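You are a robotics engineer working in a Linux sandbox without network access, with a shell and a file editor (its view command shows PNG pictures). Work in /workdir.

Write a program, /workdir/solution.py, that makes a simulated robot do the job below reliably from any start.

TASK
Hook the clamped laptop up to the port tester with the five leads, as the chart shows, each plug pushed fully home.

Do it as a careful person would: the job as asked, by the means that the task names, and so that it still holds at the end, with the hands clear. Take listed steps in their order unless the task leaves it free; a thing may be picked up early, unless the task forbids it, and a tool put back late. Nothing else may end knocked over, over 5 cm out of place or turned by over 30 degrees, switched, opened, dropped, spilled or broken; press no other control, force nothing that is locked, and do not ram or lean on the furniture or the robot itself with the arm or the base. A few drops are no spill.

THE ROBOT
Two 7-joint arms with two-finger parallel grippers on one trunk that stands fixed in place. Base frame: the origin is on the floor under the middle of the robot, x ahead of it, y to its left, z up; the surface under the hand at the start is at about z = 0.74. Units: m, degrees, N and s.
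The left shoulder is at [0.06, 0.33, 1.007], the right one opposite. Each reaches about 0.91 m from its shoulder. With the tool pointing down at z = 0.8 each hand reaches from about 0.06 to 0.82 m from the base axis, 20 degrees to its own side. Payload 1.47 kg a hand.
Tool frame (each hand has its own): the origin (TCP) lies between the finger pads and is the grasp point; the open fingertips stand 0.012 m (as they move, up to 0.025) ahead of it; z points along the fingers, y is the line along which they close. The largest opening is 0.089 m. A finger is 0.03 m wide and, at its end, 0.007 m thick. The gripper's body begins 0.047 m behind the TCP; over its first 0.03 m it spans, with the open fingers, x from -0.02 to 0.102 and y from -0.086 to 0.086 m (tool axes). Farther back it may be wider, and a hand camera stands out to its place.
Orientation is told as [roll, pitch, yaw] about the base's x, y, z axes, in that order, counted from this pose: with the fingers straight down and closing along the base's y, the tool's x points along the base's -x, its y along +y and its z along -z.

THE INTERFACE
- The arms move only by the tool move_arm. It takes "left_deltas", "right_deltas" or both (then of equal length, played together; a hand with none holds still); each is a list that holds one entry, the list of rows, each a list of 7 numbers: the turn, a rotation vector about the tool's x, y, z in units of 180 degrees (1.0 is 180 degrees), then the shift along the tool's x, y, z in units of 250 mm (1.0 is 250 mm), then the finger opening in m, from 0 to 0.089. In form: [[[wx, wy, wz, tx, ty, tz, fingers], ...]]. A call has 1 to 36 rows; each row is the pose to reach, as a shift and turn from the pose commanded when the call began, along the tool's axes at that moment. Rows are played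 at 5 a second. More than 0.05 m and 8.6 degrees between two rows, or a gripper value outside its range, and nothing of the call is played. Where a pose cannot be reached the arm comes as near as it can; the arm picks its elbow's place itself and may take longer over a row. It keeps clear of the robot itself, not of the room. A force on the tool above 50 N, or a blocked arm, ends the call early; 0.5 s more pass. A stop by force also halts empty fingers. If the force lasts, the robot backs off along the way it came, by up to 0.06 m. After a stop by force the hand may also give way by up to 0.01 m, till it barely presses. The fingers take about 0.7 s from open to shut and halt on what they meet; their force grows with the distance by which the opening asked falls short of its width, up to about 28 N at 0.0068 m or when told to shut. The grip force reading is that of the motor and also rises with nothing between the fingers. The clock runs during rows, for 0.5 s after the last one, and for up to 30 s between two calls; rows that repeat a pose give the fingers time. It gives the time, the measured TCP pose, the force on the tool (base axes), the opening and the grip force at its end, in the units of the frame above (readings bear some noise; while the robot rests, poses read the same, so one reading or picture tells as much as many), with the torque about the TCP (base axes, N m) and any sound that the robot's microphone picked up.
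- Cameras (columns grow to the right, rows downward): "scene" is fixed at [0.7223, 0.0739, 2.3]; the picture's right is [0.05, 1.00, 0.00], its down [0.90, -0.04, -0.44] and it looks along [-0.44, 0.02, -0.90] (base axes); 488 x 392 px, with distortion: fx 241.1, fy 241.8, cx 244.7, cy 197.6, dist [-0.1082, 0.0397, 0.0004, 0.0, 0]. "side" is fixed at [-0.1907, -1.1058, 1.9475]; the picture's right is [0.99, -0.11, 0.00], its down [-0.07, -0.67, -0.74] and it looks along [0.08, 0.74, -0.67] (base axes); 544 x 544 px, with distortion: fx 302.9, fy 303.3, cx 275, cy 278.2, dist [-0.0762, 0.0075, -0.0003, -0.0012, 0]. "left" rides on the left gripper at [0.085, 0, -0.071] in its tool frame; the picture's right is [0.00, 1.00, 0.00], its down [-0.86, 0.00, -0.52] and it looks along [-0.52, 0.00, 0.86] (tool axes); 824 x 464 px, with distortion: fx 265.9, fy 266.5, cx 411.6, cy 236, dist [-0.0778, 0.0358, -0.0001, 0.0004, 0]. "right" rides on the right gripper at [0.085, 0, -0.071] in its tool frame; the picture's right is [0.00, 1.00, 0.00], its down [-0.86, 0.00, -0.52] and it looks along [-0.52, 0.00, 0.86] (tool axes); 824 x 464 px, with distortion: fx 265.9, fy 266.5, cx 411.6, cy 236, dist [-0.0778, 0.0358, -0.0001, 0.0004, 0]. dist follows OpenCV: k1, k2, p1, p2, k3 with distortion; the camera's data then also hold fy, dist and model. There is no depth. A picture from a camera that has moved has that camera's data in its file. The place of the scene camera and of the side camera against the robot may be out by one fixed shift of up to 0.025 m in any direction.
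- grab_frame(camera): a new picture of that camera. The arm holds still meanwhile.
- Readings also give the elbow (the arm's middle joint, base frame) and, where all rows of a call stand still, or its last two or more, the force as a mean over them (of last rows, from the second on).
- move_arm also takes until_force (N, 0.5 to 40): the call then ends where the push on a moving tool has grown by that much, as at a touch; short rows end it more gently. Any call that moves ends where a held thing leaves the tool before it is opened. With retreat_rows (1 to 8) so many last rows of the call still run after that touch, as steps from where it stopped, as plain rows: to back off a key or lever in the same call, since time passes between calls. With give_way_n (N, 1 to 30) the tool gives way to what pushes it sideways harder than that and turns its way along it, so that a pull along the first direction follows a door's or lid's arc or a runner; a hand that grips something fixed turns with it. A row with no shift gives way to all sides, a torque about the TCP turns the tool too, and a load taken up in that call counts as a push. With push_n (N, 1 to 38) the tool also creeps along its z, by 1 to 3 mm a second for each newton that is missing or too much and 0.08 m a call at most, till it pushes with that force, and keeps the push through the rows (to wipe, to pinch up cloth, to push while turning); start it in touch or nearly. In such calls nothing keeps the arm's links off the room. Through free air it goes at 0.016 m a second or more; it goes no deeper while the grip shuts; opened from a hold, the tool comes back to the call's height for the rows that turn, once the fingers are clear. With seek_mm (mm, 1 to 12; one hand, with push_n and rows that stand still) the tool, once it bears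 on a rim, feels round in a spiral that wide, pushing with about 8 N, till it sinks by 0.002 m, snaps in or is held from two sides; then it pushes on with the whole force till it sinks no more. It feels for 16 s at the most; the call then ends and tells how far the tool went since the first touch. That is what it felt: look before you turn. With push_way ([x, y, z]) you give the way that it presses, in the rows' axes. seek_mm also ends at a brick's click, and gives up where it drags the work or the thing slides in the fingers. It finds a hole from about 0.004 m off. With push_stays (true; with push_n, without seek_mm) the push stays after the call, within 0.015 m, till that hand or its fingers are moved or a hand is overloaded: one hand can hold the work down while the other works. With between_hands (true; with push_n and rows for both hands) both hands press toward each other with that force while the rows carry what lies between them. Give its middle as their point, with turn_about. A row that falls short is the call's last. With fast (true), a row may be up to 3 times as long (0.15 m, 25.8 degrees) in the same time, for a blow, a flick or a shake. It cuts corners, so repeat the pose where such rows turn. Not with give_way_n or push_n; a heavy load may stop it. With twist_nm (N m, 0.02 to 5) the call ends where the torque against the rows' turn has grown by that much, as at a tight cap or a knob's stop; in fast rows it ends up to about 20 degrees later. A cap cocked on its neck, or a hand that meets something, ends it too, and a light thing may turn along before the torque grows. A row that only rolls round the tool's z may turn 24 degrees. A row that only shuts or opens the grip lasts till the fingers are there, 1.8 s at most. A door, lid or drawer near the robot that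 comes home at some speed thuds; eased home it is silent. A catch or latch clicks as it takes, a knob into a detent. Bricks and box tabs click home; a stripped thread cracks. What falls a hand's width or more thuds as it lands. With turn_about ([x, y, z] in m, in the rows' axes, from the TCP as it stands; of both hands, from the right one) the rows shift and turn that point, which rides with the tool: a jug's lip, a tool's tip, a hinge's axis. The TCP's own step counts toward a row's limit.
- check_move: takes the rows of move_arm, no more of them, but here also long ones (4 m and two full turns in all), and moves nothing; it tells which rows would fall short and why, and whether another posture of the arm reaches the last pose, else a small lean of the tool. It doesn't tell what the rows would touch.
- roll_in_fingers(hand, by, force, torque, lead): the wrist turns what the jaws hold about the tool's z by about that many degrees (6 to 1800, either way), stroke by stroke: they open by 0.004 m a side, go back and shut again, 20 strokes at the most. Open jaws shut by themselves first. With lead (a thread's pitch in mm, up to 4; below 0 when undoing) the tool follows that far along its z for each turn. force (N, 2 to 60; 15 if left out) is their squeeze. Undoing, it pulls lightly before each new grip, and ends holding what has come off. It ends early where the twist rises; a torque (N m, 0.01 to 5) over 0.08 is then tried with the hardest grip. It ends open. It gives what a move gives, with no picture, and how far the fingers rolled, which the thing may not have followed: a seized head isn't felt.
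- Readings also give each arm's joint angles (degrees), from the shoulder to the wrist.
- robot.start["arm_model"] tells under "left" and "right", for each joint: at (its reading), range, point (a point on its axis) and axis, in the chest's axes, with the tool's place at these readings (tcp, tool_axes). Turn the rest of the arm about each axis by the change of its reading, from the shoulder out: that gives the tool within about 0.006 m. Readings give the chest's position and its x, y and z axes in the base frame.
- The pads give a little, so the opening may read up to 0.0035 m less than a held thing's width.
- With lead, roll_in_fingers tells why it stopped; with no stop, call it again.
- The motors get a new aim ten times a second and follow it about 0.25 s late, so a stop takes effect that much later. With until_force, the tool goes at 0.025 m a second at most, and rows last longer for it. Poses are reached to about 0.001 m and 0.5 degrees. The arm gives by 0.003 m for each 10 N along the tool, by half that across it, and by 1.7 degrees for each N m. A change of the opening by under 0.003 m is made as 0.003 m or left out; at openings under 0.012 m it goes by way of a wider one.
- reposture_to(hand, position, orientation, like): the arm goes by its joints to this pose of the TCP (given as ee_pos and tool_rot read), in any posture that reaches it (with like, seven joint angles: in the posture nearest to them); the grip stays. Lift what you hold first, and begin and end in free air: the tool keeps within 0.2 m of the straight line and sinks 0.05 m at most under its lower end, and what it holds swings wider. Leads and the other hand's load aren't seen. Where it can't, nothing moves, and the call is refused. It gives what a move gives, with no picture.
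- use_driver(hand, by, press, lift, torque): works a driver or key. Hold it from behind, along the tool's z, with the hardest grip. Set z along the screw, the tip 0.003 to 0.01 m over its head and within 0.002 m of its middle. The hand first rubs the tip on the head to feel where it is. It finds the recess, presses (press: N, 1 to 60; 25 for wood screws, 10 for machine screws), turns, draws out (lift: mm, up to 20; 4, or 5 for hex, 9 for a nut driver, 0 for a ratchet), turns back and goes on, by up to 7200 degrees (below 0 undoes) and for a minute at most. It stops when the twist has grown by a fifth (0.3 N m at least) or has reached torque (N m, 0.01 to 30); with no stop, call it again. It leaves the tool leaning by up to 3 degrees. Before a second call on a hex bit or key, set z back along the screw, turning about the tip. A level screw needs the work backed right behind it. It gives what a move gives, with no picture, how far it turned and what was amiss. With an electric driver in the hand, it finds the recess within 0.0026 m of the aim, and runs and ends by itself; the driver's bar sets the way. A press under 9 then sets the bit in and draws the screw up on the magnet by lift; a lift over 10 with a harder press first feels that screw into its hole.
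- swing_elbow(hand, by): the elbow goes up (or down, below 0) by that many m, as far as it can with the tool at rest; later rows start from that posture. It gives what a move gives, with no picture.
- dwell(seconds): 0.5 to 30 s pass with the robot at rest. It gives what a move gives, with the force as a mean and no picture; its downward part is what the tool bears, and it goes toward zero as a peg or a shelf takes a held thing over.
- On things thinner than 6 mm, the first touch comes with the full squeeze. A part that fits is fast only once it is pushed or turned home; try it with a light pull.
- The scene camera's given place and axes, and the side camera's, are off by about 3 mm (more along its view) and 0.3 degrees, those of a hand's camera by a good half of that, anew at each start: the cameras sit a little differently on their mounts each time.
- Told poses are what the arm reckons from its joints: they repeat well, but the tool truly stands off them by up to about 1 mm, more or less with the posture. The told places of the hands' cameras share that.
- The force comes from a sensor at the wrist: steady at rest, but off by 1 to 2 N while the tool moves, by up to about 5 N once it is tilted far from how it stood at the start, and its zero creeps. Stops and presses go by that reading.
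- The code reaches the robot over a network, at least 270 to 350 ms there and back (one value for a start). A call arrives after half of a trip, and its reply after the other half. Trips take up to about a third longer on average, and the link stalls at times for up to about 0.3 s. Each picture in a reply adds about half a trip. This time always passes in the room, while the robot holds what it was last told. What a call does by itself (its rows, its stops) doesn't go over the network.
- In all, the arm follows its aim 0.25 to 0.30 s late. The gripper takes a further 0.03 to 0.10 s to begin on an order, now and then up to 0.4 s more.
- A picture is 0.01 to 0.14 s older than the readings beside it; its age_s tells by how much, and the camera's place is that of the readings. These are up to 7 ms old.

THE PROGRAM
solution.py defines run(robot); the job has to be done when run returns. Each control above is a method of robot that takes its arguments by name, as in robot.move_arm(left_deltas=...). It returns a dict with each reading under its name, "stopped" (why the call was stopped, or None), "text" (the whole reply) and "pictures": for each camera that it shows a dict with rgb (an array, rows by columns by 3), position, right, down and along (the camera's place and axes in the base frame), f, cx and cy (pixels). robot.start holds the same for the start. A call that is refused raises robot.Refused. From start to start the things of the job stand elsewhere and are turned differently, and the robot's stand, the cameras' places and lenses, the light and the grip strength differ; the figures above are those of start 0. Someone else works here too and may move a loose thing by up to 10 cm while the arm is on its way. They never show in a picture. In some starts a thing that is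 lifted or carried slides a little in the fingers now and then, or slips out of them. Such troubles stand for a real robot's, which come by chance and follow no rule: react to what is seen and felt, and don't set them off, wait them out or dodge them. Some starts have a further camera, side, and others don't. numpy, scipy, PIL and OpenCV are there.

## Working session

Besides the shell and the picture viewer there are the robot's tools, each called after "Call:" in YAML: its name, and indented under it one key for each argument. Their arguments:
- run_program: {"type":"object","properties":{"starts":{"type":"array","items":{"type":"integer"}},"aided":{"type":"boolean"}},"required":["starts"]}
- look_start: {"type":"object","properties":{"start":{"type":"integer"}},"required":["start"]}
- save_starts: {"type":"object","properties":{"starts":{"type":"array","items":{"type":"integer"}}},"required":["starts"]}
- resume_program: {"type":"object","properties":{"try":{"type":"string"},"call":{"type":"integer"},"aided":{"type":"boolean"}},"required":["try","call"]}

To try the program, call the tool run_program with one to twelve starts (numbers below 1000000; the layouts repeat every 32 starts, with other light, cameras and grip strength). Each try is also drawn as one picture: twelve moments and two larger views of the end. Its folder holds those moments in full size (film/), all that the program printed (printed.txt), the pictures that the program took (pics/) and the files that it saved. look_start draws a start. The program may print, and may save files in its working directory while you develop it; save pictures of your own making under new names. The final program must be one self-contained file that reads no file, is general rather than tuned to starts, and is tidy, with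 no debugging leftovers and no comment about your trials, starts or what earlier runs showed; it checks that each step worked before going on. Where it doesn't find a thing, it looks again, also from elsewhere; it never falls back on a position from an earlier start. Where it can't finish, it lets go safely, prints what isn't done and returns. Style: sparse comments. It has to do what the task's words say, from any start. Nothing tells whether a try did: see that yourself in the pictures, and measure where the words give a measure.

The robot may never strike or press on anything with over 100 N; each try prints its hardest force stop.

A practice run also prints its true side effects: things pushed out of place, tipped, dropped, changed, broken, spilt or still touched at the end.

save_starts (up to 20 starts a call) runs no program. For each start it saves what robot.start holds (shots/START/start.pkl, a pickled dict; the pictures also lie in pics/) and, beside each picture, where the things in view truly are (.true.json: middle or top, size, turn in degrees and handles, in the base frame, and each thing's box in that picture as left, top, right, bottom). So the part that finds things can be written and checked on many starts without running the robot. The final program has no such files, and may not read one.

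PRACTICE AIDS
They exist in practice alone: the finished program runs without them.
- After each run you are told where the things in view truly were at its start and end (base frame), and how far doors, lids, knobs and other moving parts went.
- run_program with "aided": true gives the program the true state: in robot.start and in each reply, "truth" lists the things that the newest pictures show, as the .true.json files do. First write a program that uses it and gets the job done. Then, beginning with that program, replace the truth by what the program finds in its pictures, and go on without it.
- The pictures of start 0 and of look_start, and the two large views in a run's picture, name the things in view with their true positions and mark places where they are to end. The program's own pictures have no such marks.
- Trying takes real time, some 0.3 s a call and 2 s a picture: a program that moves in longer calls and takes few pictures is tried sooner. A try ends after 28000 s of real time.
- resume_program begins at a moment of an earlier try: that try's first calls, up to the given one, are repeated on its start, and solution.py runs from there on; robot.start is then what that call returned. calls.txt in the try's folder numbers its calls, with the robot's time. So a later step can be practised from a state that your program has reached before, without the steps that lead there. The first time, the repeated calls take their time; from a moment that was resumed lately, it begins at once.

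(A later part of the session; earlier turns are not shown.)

```bash
cd /workdir; cat dev/p5.py
```

```text
DEVICE = {'left': 'laptop', 'right': 'tester'}
OTHER = {'left': 'right', 'right': 'left'}
WORK_DEPTH = 0.348
SAFE_DEPTH = 0.24
LEAD_SPAN = 0.41
TOW_SPAN = 0.22
LEAN = -15
GRIP_GAP = 0.004
PINCH_OPENING = 0.018
ARM_STIFFNESS = 2500
ROCK = 4
STAND_OFF = 0.011
PECKS = [(across / 1000, up / 1000) for up in (0, 3, -3, 6) for across in (0, 2, -2)] + [(0.004, 0), (-0.004, 0)]
MOST_SKEW = 9
MOST_STEPS = 70
SHOULDER = np.array([0.06, 0.33])
ELBOW_OUT = [-40, 35, 80, 85, -28, 96, -140]

# A grip is the hand, the turn of its tool against the plug, its lean, how far behind the plug's middle it takes hold,
# and how far ahead of that the fingers come down to slide in round the plug.
Grip = namedtuple('Grip', 'hand flip pitch back run_in', defaults=(0, LEAN, 0.006, 0))
Step = namedtuple('Step', 'cost kind place details')


def in_reach(hand, place, yaw, pitch):
    """Whether an arm gets its tool down on the bench at this place and yaw."""
    arm = (place + 0.25 * np.sin(np.radians(pitch)) * way(yaw)) * [1, SIDE[hand]] - SHOULDER
    return (0.24 < length(arm)) & (length(arm) < 0.70) & (bearing(arm) - 28 < SIDE[hand] * yaw) & (SIDE[hand] * yaw < 172)


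def bend(first, second):
    """How far a cord turns left between its plugs once both point ahead; the laptop's plug comes first, or it would loop."""
    run = np.r_[[first.place], first.cord[:50], second.cord[:50][::-1], [second.place]]
    return wrap(np.diff(bearing(np.diff(run, axis=0)))).sum() + wrap(first.yaw) - wrap(second.yaw)


def towed(plug, along, start, ends):
    """Where a plug comes to lie when its cord, pinched so far from it, is pulled to each of the ends."""
    span, facing = max(length(plug.place - start), min(along, TOW_SPAN)), bearing(plug.place - ends)
    moves = length(plug.place - ends) > span + 0.01
    return np.where(moves[:, None], ends + span * way(facing), plug.place), np.where(moves, facing, plug.yaw), moves


class Bench:
    """What the robot sees of the devices and the leads."""

    def __init__(self, robot):
        self.robot, self.arms = robot, Arms(robot)
        self.shift = {hand: np.zeros(3) for hand in HANDS}
        self.panel, self.plugs, self.hung, self.skew, self.map = {}, {}, {}, {}, None
        self.filled, self.unseen = set(), set()

    @property
    def face(self):
        return np.mean([pose[0] for pose in self.panel.values()])

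    @property
    def middle(self):
        return np.mean([pose[1] for pose in self.panel.values()])

    def port(self, name, hand):
        pose, labels = self.panel[hand], [port[0] for port in PANELS[DEVICE[hand]]['ports']]
        slot = (len(labels) - 1) / 2 - labels.index(LEADS[name].ports[hand == 'right'])
        return pose[:2] + slot * PORT_PITCH * way(pose[3] + 90)

    def empty(self, name):
        return [hand for hand in HANDS if (name, hand) not in self.filled]

    def bound(self, name):
        """A lead's loose plugs, each with the hand whose device it goes into."""
        hands, plugs = self.empty(name), self.plugs[name]
        if len(hands) > len(plugs) > 0 and (plugs[0].cord[-1] - plugs[0].place) @ way(plugs[0].yaw + 90) > 0:
            hands.reverse()
        return list(zip(hands, plugs))

    def view(self, hand):
        return View(self.arms.picture(hand), self.shift[hand])

    def above(self, hand, depth, side, height, pitch):
        """The pose that holds a hand's camera over its half of the bench."""
        turn = attitude(0, pitch)
        return np.array([self.face - depth, self.middle + side * SIDE[hand], TABLE + height]) - turn @ CAMERA, turn

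    def find_panels(self):
        """Finds both rows of ports from afar, then measures them from close by; tells whether that worked."""
        pictures = self.robot.start['pictures']
        for x, y in ((0.45, 0.12), (0.38, 0.2), (0.52, 0.2), (0.45, 0.12)):
            rough = {hand: search_panel(View(pictures[hand]), DEVICE[hand]) for hand in HANDS}
            gap = rough['left'][1] - rough['right'][1]
            if min(score for score, _ in rough.values()) > 0.4 and abs(gap[0]) < 0.05 and 0.2 < gap[1] < 0.45:
                self.panel = {hand: pose for hand, (_, pose) in rough.items()}
                if self.measure_panels():
                    return True
            self.arms.move({hand: (np.array([x, y * SIDE[hand], TABLE + 0.25]), attitude(0, LEAN)) for hand in HANDS}, settle=2)
            pictures = {hand: self.arms.picture(hand) for hand in HANDS}
        return False

    def measure_panels(self):
        self.arms.move({hand: self.above(hand, 0.33, 0.17, 0.2, 10) for hand in HANDS})
        for hand in HANDS:
            contrast, shift = mounting_shift(self.arms.picture(hand))
            self.shift[hand] = shift * (contrast > 0.2)
        self.arms.move({hand: (np.array([pose[0] - 0.022, pose[1], TABLE + 0.11]), attitude(0, LEAN))
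                        for hand, pose in self.panel.items()}, settle=2)
        for hand in HANDS:
            view = self.view(hand)
            fits = [fit_panel(view, DEVICE[hand], self.panel[hand] + [depth, slip * PORT_PITCH, 0, 0])
                    for depth in (0, -0.009, 0.009) for slip in (0, -1, 1)]
            share, self.panel[hand] = max(fits, key=lambda fit: fit[0])
            if share < 0.65:
                return False
        return True

    def hidden(self, grid):
        """Where the devices stand, and what lies beyond the bench's front edge."""
        mask = grid[..., 0] < self.face - WORK_DEPTH
        for hand, pose in self.panel.items():
            mask |= (grid[..., 0] > pose[0] - 0.003) & (np.abs(grid[..., 1] - pose[1]) < PANELS[DEVICE[hand]]['half'] / 1000 + 0.03)
        return mask

    def stub(self, name, hand, skew=0, out=0.042):
        """Where the cord of a plug that sits in its port, askew by so much, shows on the map."""
        eye = self.map.eyes[HANDS.index(hand)]
        place = self.port(name, hand) - out * way(self.panel[hand][3] + skew)
        return eye[:2] + (place - eye[:2]) * (eye[2] - TABLE - 0.003) / (eye[2] - TABLE - PORT_HEIGHT)

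    def skew_of(self, name, hand):
        """How far a plug is turned in its port, and whether the map shows it there at all."""
        skews = np.arange(-40, 41)
        boots = np.stack([self.stub(name, hand, skews, out) for out in np.linspace(0.034, 0.052, 10)], 1)
        middle, *flanks = (self.map.at(self.map.share[name], boots + side * way(skews + 90)[:, None]).mean(1) for side in (0, 0.007, -0.007))
        best = ndimage.gaussian_filter1d(middle - sum(flanks) / 4 - 0.003 * np.abs(skews), 3).argmax()
        return skews[best], middle[best] > 0.3

    def step_back(self, side=0.17):
        """Both hands high over the bench, with the elbows swung out, where the wrists can turn farthest."""
        self.arms.opening = dict.fromkeys(HANDS, WIDE)
        poses = {hand: self.above(hand, 0.222, side, 0.405, 8) for hand in HANDS}
        self.arms.move(poses, settle=1)
        for hand, (place, _) in poses.items():
            if np.abs(np.subtract(self.arms.reading[hand + '_joint angles'], ELBOW_OUT))[:3].max() > 35:
                self.arms.reposture(hand, place, [0, 8, 0], ELBOW_OUT)

    def survey(self, side=0.17):
        self.step_back(side)
        centre = np.array([self.face, self.middle])
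        self.map = Map([self.view(hand) for hand in HANDS], centre + [-0.35, -0.52], centre + [0.02, 0.44], 0.001, self.hidden)
        self.skew, self.hung, self.unseen = {}, {}, set()
        for port in sorted(self.filled):
            skew, shows = self.skew_of(*port)
            cord = self.map.trace(port[0], self.stub(*port, skew), skew)
            self.skew[port], self.hung[port] = skew * shows, cord
            if not (shows and cord[0, 0] - cord[:, 0].min() > 0.02 or self.map.meets_bulk(cord[:6])):
                self.unseen.add(port)
        for name in LEADS:
            found = [plug for plug in (self.map.plugs(name) if self.empty(name) else []) if self.is_loose(name, plug)]
            self.plugs[name] = self.map.part(name, sorted(found, key=lambda plug: not plug.shows)[:len(self.empty(name))])
        for name in LEADS:
            lacking = len(self.empty(name)) - len(self.plugs[name])
            if lacking:
                self.plugs[name] += self.covered_plugs(name)[:lacking]
            if len(self.plugs[name]) == 2 and bend(*self.plugs[name]) < 0:
                self.plugs[name].reverse()

    def is_loose(self, name, plug):
        """Whether this is neither a plug in its port nor a shadow along that plug's cord."""
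        return all(length(plug.place - cord[0]) > 0.03 and distance.cdist(plug.cord[:8], cord[:40]).min(1).max() > 0.003
                   for port, cord in self.hung.items() if port[0] == name)

    def covered_plugs(self, name):
        """Where plugs that don't show must lie, going by their cord."""
        def end_of(run, hidden):
            yaw = bearing(run[-1] - run[-7])
            cord = np.r_[run, run[-1] + np.outer(np.arange(1, hidden + 1), CORD_STEP * way(yaw))][::-1]
            return Plug(cord[0] + (BODY / 2 + BOOT) * way(yaw), yaw, cord[:CORD_STEPS // 2], False)

        def on_bench(run):
            return self.face - run[-1, 0] < WORK_DEPTH - 0.015

        starts = [(cord[0], self.skew[port]) for port, cord in self.hung.items() if port[0] == name]
        starts += [(plug.cord[0], plug.yaw) for plug in self.plugs[name]]
        runs = [run for start in starts for run in [self.map.trace(name, *start, CORD_STEPS)] if len(run) > CORD_STEPS // 2]
        traced = [end_of(run, CORD_STEPS - len(run)) for run in runs]
        if runs and on_bench(runs[0]):
            return traced
        known = (cv2.dilate(self.map.clutter.astype(np.uint8), disc(0.03 / self.map.res)) > 0) | (self.face - self.map.grid[..., 0] < 0.06)
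        for cord in [*self.hung.values(), *(np.r_[[plug.place], plug.cord] for plugs in self.plugs.values() for plug in plugs)]:
            known |= self.map.tube(cord, 0.012)
        cord = self.map.stray_cord(name, known)
        if cord is None or len(cord) < 24:
            return traced
        own = [plug.cord for plug in self.plugs[name]] + [run for port, run in self.hung.items() if port[0] == name]
        return [end_of(run[:-4], 0) for run in (cord, cord[::-1])
                if on_bench(run) and all(distance.cdist(run[-8:], each).min() > 0.005 for each in own)] + traced

    def room(self, name, plugs, cords=()):
        """Each cell's distance from all but these plugs and cords: from anything, from solid things, and from what mustn't be shoved."""
        own = np.zeros_like(self.map.seen)
        for cord in [*cords, *(plug.cord for plug in plugs)]:
            own |= self.map.tube(cord, 0.009)
        for plug in plugs:
            own |= self.map.tube(plug.place + np.outer([-0.02, 0.022], way(plug.yaw)), LEADS[name].width / 2 + 0.009)
        bulky = cv2.dilate(self.map.bulk.astype(np.uint8), disc(0.024 / self.map.res)) > 0
        fixed = bulky | self.map.clutter | ~self.map.seen | (self.face - self.map.grid[..., 0] < 0.006)
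        solid, cords = fixed.copy(), np.zeros_like(fixed)
        for other, lead in LEADS.items():
            # Shadows and metal come close to black and white.
            lying = self.map.share[other] > 0.4 if np.ptp(lead.tint) else (self.map.share[other] > 0.85) & ~own
            solid |= (cv2.morphologyEx((self.map.share[other] > 0.85).astype(np.uint8), cv2.MORPH_OPEN, disc(0.01 / self.map.res)) > 0) & ~own
            for each in self.plugs[other]:
                if not any(each is plug for plug in plugs):
                    lying |= self.map.tube(each.cord, 0.002)
                    solid |= self.map.tube(each.place + np.outer([-0.017, 0.014], way(each.yaw)), lead.width / 2)
            for port, cord in self.hung.items():
                if port[0] == other:
                    raised = self.map.tube(cord[:17] - [0.005, 0], 0.016) | self.map.tube(self.port(*port) - [[0, 0], [0.045, 0]], 0.035)
                    lying |= self.map.tube(cord, 0.002)
                    fixed |= raised | (self.map.tube(cord, 0.002) & (other != name))
                    solid |= raised
            cords |= lying & ~(own & (other == name))
        return [cv2.distanceTransform(1 - taken.astype(np.uint8), cv2.DIST_L2, 3) * self.map.res for taken in (solid | cords, solid, fixed)]


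class Planner(Bench):
    """Chooses the next step: plug in, lay a plug elsewhere, or draw it into the open by its cord."""

    def __init__(self, robot):
        super().__init__(robot)
        self.history = []

    def tried(self, name, kind, place):
        return sum(lead == name and step.kind == kind and np.linalg.norm(step.place - place) < 0.02 for lead, step in self.history)

    def can_work(self, hand, place, yaw, pitch=LEAN):
        """Whether a hand gets down here, with its body short of the devices and of the bottles beside the tester."""
        x, y = np.moveaxis(patch(place, yaw, np.array([0.02, -0.102]) + 0.0013 * pitch, [-0.075, 0, 0.075]), -1, 0)
        return in_reach(hand, place, wrap(yaw), pitch) & np.all(self.face - x > np.where(y < self.middle - 0.34, 0.045, 0), -1)

    def grips(self, place, yaw, pitch=LEAN):
        """The grips that reach a place, the handiest first."""
        grips = [Grip(hand, flip, pitch) for flip in (0, 180) for hand in HANDS if self.can_work(hand, place, yaw + flip, pitch)]
        return sorted(grips, key=lambda grip: (grip.flip, -SIDE[grip.hand] * place[1]))

    def grasp_room(self, name, place, yaw, room, ahead=0.012):
        reach = LEADS[name].width / 2 + GRIP_GAP + 0.007
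        return self.map.at(room, patch(place, yaw, np.linspace(-0.021, ahead, 11), np.linspace(-reach, reach, 11))).min(-1)

    def takes(self, name, plug, rooms):
        """The grips that get round a plug, with what each costs, the best first."""
        aheads = np.array([0, 0.015, 0.03, 0.045])
        free, flat, safe = (self.grasp_room(name, plug.place + np.outer(aheads, way(plug.yaw)), plug.yaw, room) > 0.0015 for room in rooms)
        kinds = [(3.5 * (ahead > 0), LEAN, ahead) for ahead in aheads[free & np.minimum.accumulate(safe)][:1]] + [(1.5, 0, 0)] * int(flat[0])
        return [(cost, grip._replace(run_in=ahead)) for cost, pitch, ahead in sorted(kinds) for grip in self.grips(plug.place, plug.yaw, pitch)
                if plug.shows and self.can_work(grip.hand, plug.place + ahead * way(plug.yaw), plug.yaw + grip.flip, pitch)]

    def slack(self, name, place, span):
        """Whether so much cord reaches from a lead's plugged-in end to this place."""
        return np.all([length(place - self.port(*port) + [0.038, 0]) < span for port in self.filled if port[0] == name], 0)

    def pinned(self, name, plug):
        """Whether a plug's cord crosses one that is plugged in."""
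        return any(distance.cdist(plug.cord[:40], cord).min() < 0.004 for port, cord in self.hung.items() if port[0] != name)

    def hindrance(self, name, hand, partner):
        """What it costs to plug in while the other plug lies here: the cord would loop across it, or tow it along."""
        gap = self.port(name, hand) - partner
        return 5 * (SIDE[hand] * gap[..., 1] < 0.07) + 3 * (length(gap) > LEAD_SPAN)

    def awkward(self, name, place, yaw, room, bound_for, beside=None):
        """How hard it is to take up a plug that lies here or a little short of here, with its partner beside it."""
        places = np.array([place, place + 0.02 * way(yaw)])
        lands = self.grasp_room(name, places, yaw, room).min(0)
        if beside:
            gaps = patch(*beside, np.arange(0.014, -0.1, -0.014), [0]) - place[..., None, :]
            lands = np.clip(length(gaps).min(-1) - 0.024, 0, lands)
        takers = [self.can_work(hand, places, yaw + flip).all(0) for hand in (bound_for, OTHER[bound_for]) for flip in (0, 180)]
        buried = 3 + 10 * np.maximum(0, 0.21 - self.face + place[..., 0])
        return buried * np.maximum(0, 1 - lands / 0.01) + np.maximum(0, 1 - lands / 0.04) + 3 * ~np.any(takers, 0) + ~takers[0]

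    def drags(self, name, plug, bound_for):
        """The best pull from each place where a lead's cord can be pinched, so that this plug comes to lie in the open."""
        partner = next((other for other in self.plugs[name] if other is not plug), None)
        hung = [cord for port, cord in self.hung.items() if port[0] == name]
        rest = ([partner.cord] if partner else hung + [np.zeros((0, 2))])[0]
        cord = np.r_[plug.cord, rest[::-1]]
        marks = np.r_[:len(plug.cord), CORD_STEPS - len(rest):CORD_STEPS]
        bodies = np.concatenate([patch(each.place, each.yaw, np.linspace(-0.018, 0.02, 6), [-0.007, 0.007]) for each in self.plugs[name]])
        (room, _, safe), reach = self.room(name, self.plugs[name], hung), PINCH_OPENING / 2 + 0.007
        brink = [self.face - 0.32, -np.inf]
        swings, pulls = (grid.ravel() for grid in np.meshgrid(np.arange(-60, 61, 12), np.arange(0.03, 0.4, 0.015)))
        for i in range(5, len(cord) - (5 if partner else 28), 3):
            start, yaw = cord[i], bearing(cord[i - 2] - cord[min(i + 2, len(cord) - 1)])
            grips = sorted(self.grips(start, yaw, 0), key=lambda grip: abs(wrap(yaw + grip.flip)) > 90)
            if not (grips and 0.012 < length(cord[i - 2] - cord[i + 2]) < 0.02 and self.face - start[0] < WORK_DEPTH - 0.01):
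                continue
            apart, along = np.abs(marks - marks[i]) * CORD_STEP, BODY / 2 + BOOT + marks[i] * CORD_STEP
            fingers = patch(start, yaw, np.linspace(-0.015, 0.015, 9), np.linspace(-reach, reach, 9))
            free = np.clip(distance.cdist(fingers, np.r_[bodies, cord[apart > 0.06]]).min(1) - 0.003, 0, self.map.at(room, fingers))
            bare = self.map.at(self.map.share[name], cord[i - 2:i + 3]).mean() > 0.3
            pinch = 5 * max(0, 1 - free.min() / 0.004) + 10 * np.mean(free == 0) + 6 * (not bare) + 3 * self.tried(name, 'drag', start)
            if self.map.at(safe, np.maximum(fingers, brink)).min() < 0.002:
                if not bare:
                    continue
                pinch += 20
            ends = start + pulls[:, None] * way(bearing(start - plug.place) + swings)
            *lie, moves = towed(plug, along, start, ends)
            turns = wrap(lie[1] - bearing(plug.place - start))
            deepest = SAFE_DEPTH + 0.04 * (self.face - ends[:, 0] < 0.3)
            fits = moves & (0.24 < ends[:, 0]) & (ends[:, 0] < self.face - 0.06) & (self.face - lie[0][:, 0] < deepest)
            fits &= self.slack(name, ends, LEAD_SPAN - marks[i] * CORD_STEP) & (self.map.at(safe, np.maximum(ends, brink)) > 0.02)
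            track = np.linspace(start, ends, 30, axis=1)
            gaps = np.minimum(self.map.at(room, track), length(track[:, :, None] - np.r_[bodies, cord[apart > 0.2]]).min(-1) - 0.002)
            sweeps = np.any((gaps < 0.008) & (self.face - track[..., 0] < WORK_DEPTH - 0.012), 1)
            costs, beside = pinch + 4 * sweeps + 0.01 * np.abs(swings) + 2 * pulls + 4 * max(0, along - TOW_SPAN), None
            if partner:
                *beside, follows = towed(partner, BODY + 2 * BOOT + CORD_STEPS * CORD_STEP - along, start, ends)
                fits &= ~follows | (self.face - beside[0][:, 0] < deepest)
                before = self.awkward(name, partner.place, partner.yaw, room, OTHER[bound_for])
                costs += np.maximum(0, self.awkward(name, *beside, room, OTHER[bound_for]) - before) / 2
                costs += 30 * np.maximum(0, self.face - ends[:, 0] - 0.27) * (self.face - beside[0][:, 0] > 0.22)
            costs += self.awkward(name, *lie, room, bound_for, beside)
            for grip in grips:
                options = np.where(fits & self.can_work(grip.hand, ends, yaw + grip.flip + turns, 0), costs, np.inf)
                k = options.argmin()
                if options[k] < np.inf:
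                    yield Step(options[k] + 0.5 * (abs(wrap(yaw + grip.flip)) > 90), 'drag', start,
                               (grip.hand, (start, yaw + grip.flip), (ends[k], yaw + grip.flip + turns[k]), 0.06 if sweeps[k] else 0.008))

    def best_spot(self, name, plug, grip, bound_for, room):
        """The cost, place and yaw of an open spot in the middle for a held plug to be taken up from again."""
        grids = np.meshgrid(SIDE[bound_for] * np.array([60, 35, 15, -15]), np.arange(0.12, 0.285, 0.01), np.arange(-0.2, 0.2, 0.01))
        yaws, depths, sides = (grid.ravel() for grid in grids)
        places = np.c_[self.face - depths, self.middle + sides]
        takes = self.can_work(bound_for, places, yaws) & self.can_work(bound_for, places, yaws + 40 * SIDE[bound_for])
        costs = (3 * np.maximum(0, 1 - self.grasp_room(name, places, yaws, room, 0.027) / 0.015) + 5 * ~takes +
                 4 * np.abs(sides) + 4 * np.abs(depths - 0.23) + 0.01 * np.abs(SIDE[bound_for] * yaws - 35))
        for other in self.plugs[name]:
            if other is not plug:
                costs += 20 * np.maximum(0, length(places - other.place) - 0.34)
                costs += self.hindrance(name, OTHER[bound_for], places - [0, 0.015 * SIDE[bound_for]])
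        costs[~(self.can_work(grip.hand, places, yaws + grip.flip, grip.pitch) & self.slack(name, places, LEAD_SPAN - 0.05))] = np.inf
        k = costs.argmin()
        return (costs[k], places[k], yaws[k]) if costs[k] < 9 else (9, plug.place, plug.yaw)

    def spare_spot(self, name, plug, grip, bound_for):
        return self.best_spot(name, plug, grip, bound_for, self.room(name, [plug])[0])[1:]

    def hoist(self, name, hand, crossing):
        """Poses that draw a lead up and out of a crossing by one plug, then lay its tail down in the open, untwisted."""
        side, crossing = SIDE[hand], np.maximum(crossing, [self.face - 0.21, -1])
        depths, asides = (grid.ravel() for grid in np.meshgrid(np.arange(0.22, 0.285, 0.01), np.arange(0.14, 0.26, 0.01)))
        tails = self.port(name, hand) - np.c_[depths, side * asides]
        room = self.map.at(self.room(name, self.plugs[name])[0], tails + 0.025 * way(55 * side))
        tail = tails[np.argmin(3 * np.maximum(0, 1 - room / 0.045) + 10 * np.abs(tails[:, 1] - self.middle) + 8 * np.abs(depths - 0.27))]
        route = ((crossing, 0.2, -40, -35), (crossing, 0.58, -40, -65), (tail, 0.58, 15, -70), (tail, 0.535, 15, -70),
                 (tail + 0.06 * way(55 * side), 0.475, 15, -65), (tail + 0.27 * way(77 * side), 0.27, 15, -30))
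        return [(np.r_[place, TABLE + height], attitude(yaw * side, pitch)) for place, height, yaw, pitch in route]

    def covers(self, name, other):
        """Where a loose lead, or its own other half, lies across one that isn't begun."""
        plugs = self.plugs[name] * (len(self.empty(name)) == 2)
        if other != name:
            return [place for plug in plugs for each in self.plugs[other] for place in self.map.beneath(name, plug.cord, other, each.cord)]
        return [place for plug in plugs[1:] for place in plug.cord[:45] if length(plugs[0].cord[:45] - place).min() < 0.008][:1]

    def draws(self, name):
        """The ways to plug in a lead after drawing it out of a tangle."""
        crossings = [place for other in LEADS for place in self.covers(name, other)]
        if not crossings or any(self.pinned(name, plug) for plug in self.plugs[name]):
            return
        crossing, linked = np.mean(crossings, 0), any(self.covers(name, other) and self.covers(other, name) for other in LEADS)
        for plug in self.plugs[name]:
            for cost, grip in self.takes(name, plug, self.room(name, [plug])):
                if grip.pitch and not grip.flip:
                    cost += 2 * length(self.port(name, grip.hand) - crossing) + 2 * self.tried(name, 'plug_in', plug.place)
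                    yield Step(cost + (-0.5 if linked else 4), 'plug_in', plug.place, (plug, grip, self.hoist(name, grip.hand, crossing)))

    def steps(self, name):
        """All else that could be done next about a lead."""
        pairs = self.bound(name)
        rooms = {hand: self.room(name, [plug]) for hand, plug in pairs}
        takes = {hand: self.takes(name, plug, rooms[hand]) for hand, plug in pairs}
        ready = {hand: any(cost == 0 for cost, _ in takes[hand]) for hand in takes}
        stray = max(pairs, key=lambda pair: SIDE[pair[0]] * (self.middle - pair[1].place[1]), default=[None])[0]
        for hand, plug in pairs:
            under, waits = self.pinned(name, plug), len(self.empty(name)) == 2 and not ready.get(OTHER[hand])
            tries = {kind: self.tried(name, kind, plug.place) for kind in ('plug_in', 'relay')}
            for cost, grip in takes[hand]:
                if grip.hand == hand and grip.pitch and not grip.flip:
                    cost += sum(self.hindrance(name, hand, other.place) for _, other in pairs if other is not plug)
                    cost += length(self.port(name, hand) - plug.place) + 4 * waits + 0.5 * under
                    yield Step(cost + 2 * tries['plug_in'], 'plug_in', plug.place, (plug, grip))
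            if takes[hand]:
                effort, grip = takes[hand][tries['relay'] % len(takes[hand])]
                cost, place, yaw = self.best_spot(name, plug, grip, hand, rooms[hand][0])
                idle = length(place - plug.place) < 0.025 and abs(wrap(yaw - plug.yaw)) < 25
                cost += effort + 1.5 + 1.5 * waits + 3 * under + 3 * (ready[hand] and hand != stray) + 6 * idle
                yield Step(cost + 3 * tries['relay'], 'relay', plug.place, (plug, grip, (place, yaw)))
            drag = min(self.drags(name, plug, hand), key=lambda step: step.cost, default=None)
            if drag:
                needless = ready[hand] and not (under and hand == stray)
                yield drag._replace(cost=drag.cost + 1 + needless * (3 if any(tries.values()) else 9))

    def rank(self, name):
        """Leads that are begun come first, then those in the middle, and last one that may tow the cloth over the others."""
        aside = abs(np.mean([plug.place[1] for plug in self.plugs[name]]) - self.middle)
        caught = any(self.map.meets_bulk(plug.cord[8:]) for plug in self.plugs[name] if len(plug.cord) > 8)
        return 20 * aside + (-8 if len(self.empty(name)) == 1 else 40 * caught) - 5 * any(lead == name for lead, _ in self.history[-1:])

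    def next_step(self):
        for (name, hand), skew in self.skew.items():
            doubtful = abs(skew) > MOST_SKEW or (name, hand) in self.unseen
            if doubtful and self.tried(name, 'press_again', self.port(name, hand)) < 3:
                return name, Step(0, 'press_again', self.port(name, hand), (hand,))
        best = (np.inf, None, None)
        for rank, name in sorted((self.rank(name), name) for name in LEADS if self.plugs[name]):
            if rank > best[0]:
                break
            covered = any(self.covers(name, other) for other in LEADS if other != name)
            options = [(step.cost + 2 * max(0, step.cost - 4.5) + 8 * covered, step) for step in self.steps(name)]
            options += [(step.cost, step) for step in self.draws(name)]
            best = min([best] + [(rank + cost, name, step) for cost, step in options], key=lambda option: option[0])
        return best[1:]
```

```bash
cd /workdir; cat dev/p6.py; cat dev/p2.py; cat dev/ed.py; cat dev/build.sh
```

```text
def grasp_pose(place, yaw, grip):
    """Leaning fingers reach down to the bench; upright ones stay above the cords beside a plug."""
    turn = attitude(yaw + grip.flip, grip.pitch)
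    return np.r_[place - grip.back * way(yaw + grip.flip), TABLE + (0.0044 if grip.pitch else 0.003)] - FINGER * turn[:, 2], turn


class Job(Planner):
    """Carries the steps out."""

    def __init__(self, robot):
        super().__init__(robot)
        self.seats, self.tipped = {}, {}

    def approach(self, hand, place, turn):
        """Brings one hand to a pose over the bench while the other steps aside."""
        goals = {hand: (place, turn), OTHER[hand]: (np.array([0.38, -0.52 * SIDE[hand], 1.1]), attitude(-20 * SIDE[hand]))}
        return self.arms.move(goals, settle=1) or self.arms.move({hand: goals[hand]}, settle=1)

    def lower(self, hand, place, turn):
        """Sets the fingers down by feel; tells how far above the aim they came to rest."""
        self.arms.move({hand: (place + 0.02 * UP, turn)})
        self.arms.move({hand: (place, turn)}, step=0.004, until_force=5, settle=1)
        return self.arms.pose(hand)[0][2] - place[2]

    def let_go(self, hand, opening):
        self.arms.grip(hand, opening)
        self.arms.shift(hand, [-0.01, 0, TABLE + 0.13 - self.arms.pose(hand)[0][2]])

    def holds(self, hand, *widths):
        return self.arms.opening[hand] == 0 and any(abs(self.arms.reading[hand + '_opening'] - width) < 0.0013 for width in widths)

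    def pick(self, name, plug, grip):
        """Takes a plug up, flat or on its side; gives the TCP's height at which it had lain, or None."""
        lead, arms, hand, yaw = LEADS[name], self.arms, grip.hand, plug.yaw + grip.flip
        arms.opening[hand] = lead.width + 2 * GRIP_GAP
        over = next((p for p in plug.place + np.outer([0.05, 0.025], way(yaw)) if self.can_work(hand, p, yaw, grip.pitch)), plug.place)
        if not self.approach(hand, np.r_[over, TABLE + 0.115], attitude(yaw, grip.pitch)):
            return None
        view = self.view(hand)
        for stance in stances(name):
            *lie, contrast = fit_plug(view, stance, plug.place, plug.yaw)
            if contrast > 0.45:
                break
        else:
            return None
        place, turn = grasp_pose(*lie, grip)
        rest = self.lower(hand, place + np.r_[grip.run_in * way(lie[1]), 0], turn)
        if rest < 0.003 and (not grip.run_in or arms.move({hand: (place + (rest + 0.001) * UP, turn)}, step=0.004, until_force=7, settle=1)):
            arms.grip(hand, 0)
        level = arms.pose(hand)[0][2]
        if self.holds(hand, lead.width, lead.height):
            arms.shift(hand, np.r_[-0.02 * way(plug.yaw), 0.11], step=0.03)
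        if self.holds(hand, lead.width, lead.height):
            return level
        self.let_go(hand, lead.width + 2 * GRIP_GAP)
        return None

    def hand_over(self, name, giver, level, taker):
        """Passes a plug that was on its side to the other hand, which takes it by its edges; gives that grip's level."""
        lead, arms = LEADS[name], self.arms
        meeting = np.array([self.face - 0.22, self.middle, TABLE + 0.13])
        place, turn = grasp_pose(np.zeros(2), 0, taker)

        def rolled(hand, offset, turn):
            roll = Rotation.from_euler('x', -45 * SIDE[hand], degrees=True).as_matrix()
            return meeting + roll @ offset, roll @ turn

        give = rolled(giver.hand, [-giver.back, 0, level - TABLE - lead.width / 2], attitude())
        take = rolled(taker.hand, place - (TABLE + lead.height / 2) * UP, turn)
        arms.opening[taker.hand] = lead.width + 0.014
        if (arms.move({giver.hand: give}, step=0.03, settle=1) and arms.move({taker.hand: (take[0] - 0.08 * take[1][:, 2], take[1])})
                and arms.move({taker.hand: take}, step=0.005, until_force=4, settle=1)):
            arms.grip(taker.hand, 0)
        passed = self.holds(taker.hand, lead.width)
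        leaves = giver.hand if passed else taker.hand
        arms.grip(leaves, lead.width + 0.014)
        arms.shift(leaves, -0.08 * arms.pose(leaves)[1][:, 2], step=0.02)
        self.approach(OTHER[leaves], meeting, turn)
        return place[2] if passed else None

    def put_down(self, name, grip, level, spot):
        place, turn = grasp_pose(*spot, grip)
        if self.arms.reading[grip.hand + '_opening'] > 0.002:
            halfway = attitude((self.arms.reading[grip.hand + '_tool_rot'][2] + wrap(spot[1] + grip.flip)) / 2, grip.pitch)
            self.arms.move({grip.hand: (np.r_[(self.arms.pose(grip.hand)[0] + place)[:2] / 2, level + 0.11], halfway)}, step=0.03)
            # Coming from behind leaves the cord trailing, not folded under the plug.
            behind = place[:2] - 0.08 * way(spot[1])
            self.arms.move({grip.hand: (np.r_[behind if self.slack(name, behind, LEAD_SPAN - 0.05) else place[:2], level + 0.08], turn)}, step=0.03)
            self.lower(grip.hand, np.r_[place[:2], level + 0.0005], turn)
        self.let_go(grip.hand, LEADS[name].width + 2 * GRIP_GAP)

    def relay(self, name, plug, grip, spot):
        level = self.pick(name, plug, grip)
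        if level is not None:
            self.put_down(name, grip, level, spot)

    def push(self, hand, force, rock=0):
        """Pushes at the panel, rocking by so many degrees about the plug's nose, then eases off; gives how far ahead the tool came."""
        arms, ahead = self.arms, heading(self.panel[hand][3])[0]
        forward = ahead @ arms.pose(hand)[1]
        angles = rock * np.sin(np.radians(np.arange(30, 721 if rock else 301, 30)))
        arms.play({hand: np.outer(angles / 180, [0, 1, 0, 0, 0, 0])}, push_n=force, push_way=forward.tolist(),
                  turn_about=(0.028 * forward + [0, 0, FINGER - 0.003]).tolist())
        depth = arms.pose(hand)[0] @ ahead
        arms.shift(hand, min(0, arms.reading[hand + '_force'] @ ahead) / ARM_STIFFNESS * ahead, step=0.004)
        return depth

    def enter(self, name, hand, before, turn):
        """Tries spots round a port till the plug gives under a light push, as it does in the mouth but not on the rim."""
        arms, (ahead, left) = self.arms, heading(self.panel[hand][3])
        for across, up in PECKS:
            if not arms.move({hand: (before + across * left + up * UP, turn)}, step=0.005, until_force=5, settle=1):
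                break
            arms.shift(hand, (STAND_OFF + 0.008) * ahead, step=0.001, until_force=4)
            touch = arms.pose(hand)[0] @ ahead
            if self.push(hand, 15) > touch + 0.0017:
                return True
            if not self.holds(hand, LEADS[name].width):
                break
            arms.shift(hand, -0.006 * ahead, step=0.004)
        return False

    def insert(self, name, grip, level, high):
        """Pushes the held plug into its port; tells whether it snapped home."""
        lead, arms, hand = LEADS[name], self.arms, grip.hand
        ahead, turn = heading(self.panel[hand][3])[0], attitude(self.panel[hand][3], LEAN)
        home = np.r_[self.port(name, hand), level + PORT_HEIGHT - lead.height / 2] - (BODY / 2 + grip.back + FINGER * turn[0, 2]) * ahead
        before, snaps = home - (lead.tip + STAND_OFF) * ahead, arms.sounds.count('snap')

        if high:
            arms.move({hand: (np.r_[(arms.pose(hand)[0] + before)[:2] / 2, TABLE + 0.21], turn)}, step=0.03)
        if not (arms.move({hand: (before + 0.06 * UP, turn)}, step=0.03) and self.holds(hand, lead.width)):
            return False
        if self.enter(name, hand, before, turn):
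            for force in (21, 25, 29, 35):
                # With the plug held too near its nose, the fingers meet the panel first.
                at_panel = (arms.pose(hand)[0] - home) @ ahead > grip.back - 0.0025
                if at_panel or arms.sounds.count('snap') > snaps or not self.holds(hand, lead.width):
                    break
                self.push(hand, force, ROCK)
        if arms.sounds.count('snap') > snaps:
            seat = arms.pose(hand)[0]
            self.seats[name, hand] = (seat + ((home - seat) @ ahead + grip.back - 0.012) * ahead, turn)
            return True
        arms.shift(hand, (before - arms.pose(hand)[0]) @ ahead * ahead, step=0.004)
        arms.shift(hand, 0.06 * UP - 0.005 * ahead, step=0.02)
        return False

    def plug_in(self, name, plug, grip, detour=()):
        lead, hand = LEADS[name], grip.hand
        if length(self.tipped.pop(name, np.inf) - plug.place) < 0.04 and self.can_work(OTHER[hand], plug.place, plug.yaw, 0):
            grip = Grip(OTHER[hand], 0, 0, -0.02)
        level = self.pick(name, plug, grip)
        if level is None:
            return
        if grip.hand != hand and not self.holds(grip.hand, lead.width):
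            taker = Grip(hand, back=0.013)
            taken = self.hand_over(name, grip, level, taker)
            if taken is not None:
                grip, level = taker, taken
        for pose in detour:
            if self.holds(hand, lead.width):
                self.arms.move({hand: pose}, step=0.016, settle=7)
        if not self.holds(hand, lead.width):
            spot = self.spare_spot(name, plug, grip, OTHER[grip.hand])
            if not self.holds(grip.hand, lead.width):
                self.tipped[name] = spot[0]
            self.put_down(name, grip, level, spot)
        # A second plug is carried high to take its cord over the bench, unless that would lift another cord along.
        elif self.insert(name, grip, level, len(self.empty(name)) == 1 and not self.pinned(name, plug)):
            self.filled.add((name, hand))
            self.let_go(hand, lead.width + 2 * GRIP_GAP)
        else:
            self.put_down(name, grip, level, self.spare_spot(name, plug, grip, hand))

    def press_again(self, name, hand):
        """Sets a plug straight in its port and pushes it home; counts the port as empty if the fingers find nothing there."""
        arms, width, skew = self.arms, LEADS[name].width, self.skew[name, hand]
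        (place, turn), mouth = self.seats[name, hand], np.r_[self.port(name, hand), 0]
        arms.opening[hand], there = width + 2 * GRIP_GAP, (name, hand) not in self.unseen
        for angle in (skew, 0) if abs(skew) > 5 else (0,):
            swing = Rotation.from_euler('z', angle, degrees=True).as_matrix()
            askew = mouth + swing @ (place - mouth), swing @ turn
            if self.approach(hand, askew[0] + 0.07 * UP, askew[1]) and arms.move({hand: askew}, step=0.005, until_force=5, settle=1):
                there = arms.grip(hand, 0) > width / 2
                if self.holds(hand, width):
                    arms.move({hand: (place, turn)}, step=0.002)
                    self.push(hand, 29)
                break
        if not there:
            self.filled.remove((name, hand))
        self.let_go(hand, width + 2 * GRIP_GAP)

    def drag(self, name, hand, start, end, lift):
        arms, turn, level = self.arms, attitude(start[1]), TABLE + FINGER - 0.0003
        arms.opening[hand] = PINCH_OPENING
        if not self.approach(hand, np.r_[start[0], TABLE + 0.12], turn):
            return
        if self.lower(hand, np.r_[start[0], level], turn) < 0.0025 and 0.001 < arms.grip(hand, 0) < 0.005:
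            route = [(start[0], lift, turn), (end[0], lift, attitude(end[1])), (end[0], 0.008, attitude(end[1]))]
            for place, height, turn in route[:2 + (lift > 0.008)]:
                if not arms.move({hand: (np.r_[place, level + height], turn)}, step=0.008, until_force=4):
                    break
        self.let_go(hand, PINCH_OPENING)

    def look_for_step(self):
        for side in (0.17, 0.27, 0.12):
            self.survey(side)
            name, step = self.next_step()
            if step or not any(map(self.empty, LEADS)):
                break
        return name, step

    def work(self):
        pressed, pops = False, 0
        for _ in range(MOST_STEPS):
            name, step = self.look_for_step()
            if step and self.arms.sounds.count('pop') == pops:
                self.history.append((name, step))
                getattr(self, step.kind)(name, *step.details)
                pressed &= step.kind == 'press_again'
            elif pressed and not step:
                return
            else:
                # A tug on a cord can ease a plug out of its latch and leave it in its port.
                for port in sorted(self.filled, key=lambda port: (port[1], -LEADS[port[0]].width)):
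                    self.press_again(*port)
                pressed, pops = True, self.arms.sounds.count('pop')
        self.survey()

    def stand_down(self):
        """Sets down what a hand still holds, and raises both hands."""
        for hand in HANDS:
            if self.arms.opening[hand] == 0:
                self.arms.shift(hand, (TABLE + FINGER - self.arms.pose(hand)[0][2]) * UP, step=0.004, until_force=4)
                self.let_go(hand, self.arms.reading[hand + '_opening'] + 2 * GRIP_GAP)
            self.arms.shift(hand, max(0, TABLE + 0.25 - self.arms.pose(hand)[0][2]) * UP)


def run(robot):
    job = Job(robot)
    try:
        if job.find_panels():
            job.work()
        else:
            print('The ports were not found.')
    except robot.Refused as refusal:
        print('A move was refused:', refusal)
    finally:
        job.stand_down()
    for name, lead in LEADS.items():
        for hand in (hand for hand in HANDS if hand in job.empty(name) or abs(job.skew.get((name, hand), 0)) > MOST_SKEW):
            print(f'Not done: the {name} lead is not home in the {DEVICE[hand]}, port {lead.ports[hand == "right"]}.')
    if any(job.map.meets_bulk(cord) for cord in job.hung.values()):
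        print('Not right: a lead is caught in something loose and has drawn it out of place.')


HANDS = ('left', 'right')
SIDE = {'left': 1, 'right': -1}
WIDE = 0.089
FINGER = 0.0258
CAMERA = np.array([0.085, 0.0, -0.071])


def attitude(yaw=0.0, pitch=0.0, roll=0.0):
    return Rotation.from_euler('xyz', [roll, pitch, yaw], degrees=True).as_matrix() @ np.diag([-1.0, 1.0, -1.0])


class Arms:
    """Straight moves of one or both hands, told in the base frame."""

    def __init__(self, robot):
        self.robot = robot
        self.reading = robot.start
        self.opening = dict.fromkeys(HANDS, WIDE)
        self.sounds = ''

    def listen(self, reply):
        self.sounds += str(reply.get('heard') or '')
        return reply

    def picture(self, hand):
        return self.listen(self.robot.grab_frame(camera=hand))['pictures'][hand]

    def pose(self, hand):
        return np.array(self.reading[hand + '_ee_pos'], float), attitude(*self.reading[hand + '_tool_rot'][::-1])

    def change(self, hand, place, turn=None):
        here, facing = self.pose(hand)
        spin = np.zeros(3) if turn is None else Rotation.from_matrix(facing.T @ turn).as_rotvec(degrees=True)
        return np.r_[spin / 180, (place - here) @ facing / 0.25]

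    def play(self, changes, **options):
        rows = {hand + '_deltas': [[[*map(float, change), self.opening[hand]] for change in path]] for hand, path in changes.items()}
        self.reading = self.listen(self.robot.move_arm(**rows, **options))

    def move(self, goals, step=0.045, settle=0, **options):
        """Tells whether the hands got there."""
        for _ in range(4):
            changes = {hand: self.change(hand, *goal) for hand, goal in goals.items()}
            count = int(max(max(np.linalg.norm(c[:3]) * 180 / 8, np.linalg.norm(c[3:]) * 0.25 / step) for c in changes.values())) + 1
            parts = np.minimum(np.arange(1, count + settle + 1) / count, 1)[:36]
            self.play({hand: np.outer(parts, change) for hand, change in changes.items()}, **options)
            if parts[-1] == 1 or self.reading['stopped']:
                break
        rest = [self.change(hand, *goal) for hand, goal in goals.items()]
        return all(np.linalg.norm(c[:3]) * 180 < 3 and np.linalg.norm(c[3:]) * 0.25 < 0.004 for c in rest)

    def reposture(self, hand, place, angles, like):
        try:
            self.reading = self.robot.reposture_to(hand=hand, position=[*map(float, place)], orientation=angles, like=like)
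        except self.robot.Refused:
            pass

    def shift(self, hand, by, **options):
        return self.move({hand: (self.pose(hand)[0] + by,)}, **options)

    def grip(self, hand, opening):
        self.opening[hand] = opening
        self.shift(hand, 0)
        return self.reading[hand + '_opening']
def sub(f,*pairs):
    f='/workdir/dev/'+f+'.py'; s=open(f).read()
    for a,b in pairs:
        assert s.count(a)==1,(f,a,s.count(a))
        s=s.replace(a,b)
    open(f,'w').write(s)
def between(f,a,b,new):
    f='/workdir/dev/'+f+'.py'; s=open(f).read(); i=s.index(a); j=s.index(b,i) if b else len(s)
    open(f,'w').write(s[:i]+new+s[j:])
cd /workdir; cat dev/p1.py dev/p2.py dev/p3.py dev/p4.py dev/p5.py dev/p6.py dev/draw.py dev/dbg.py > solution.py
```

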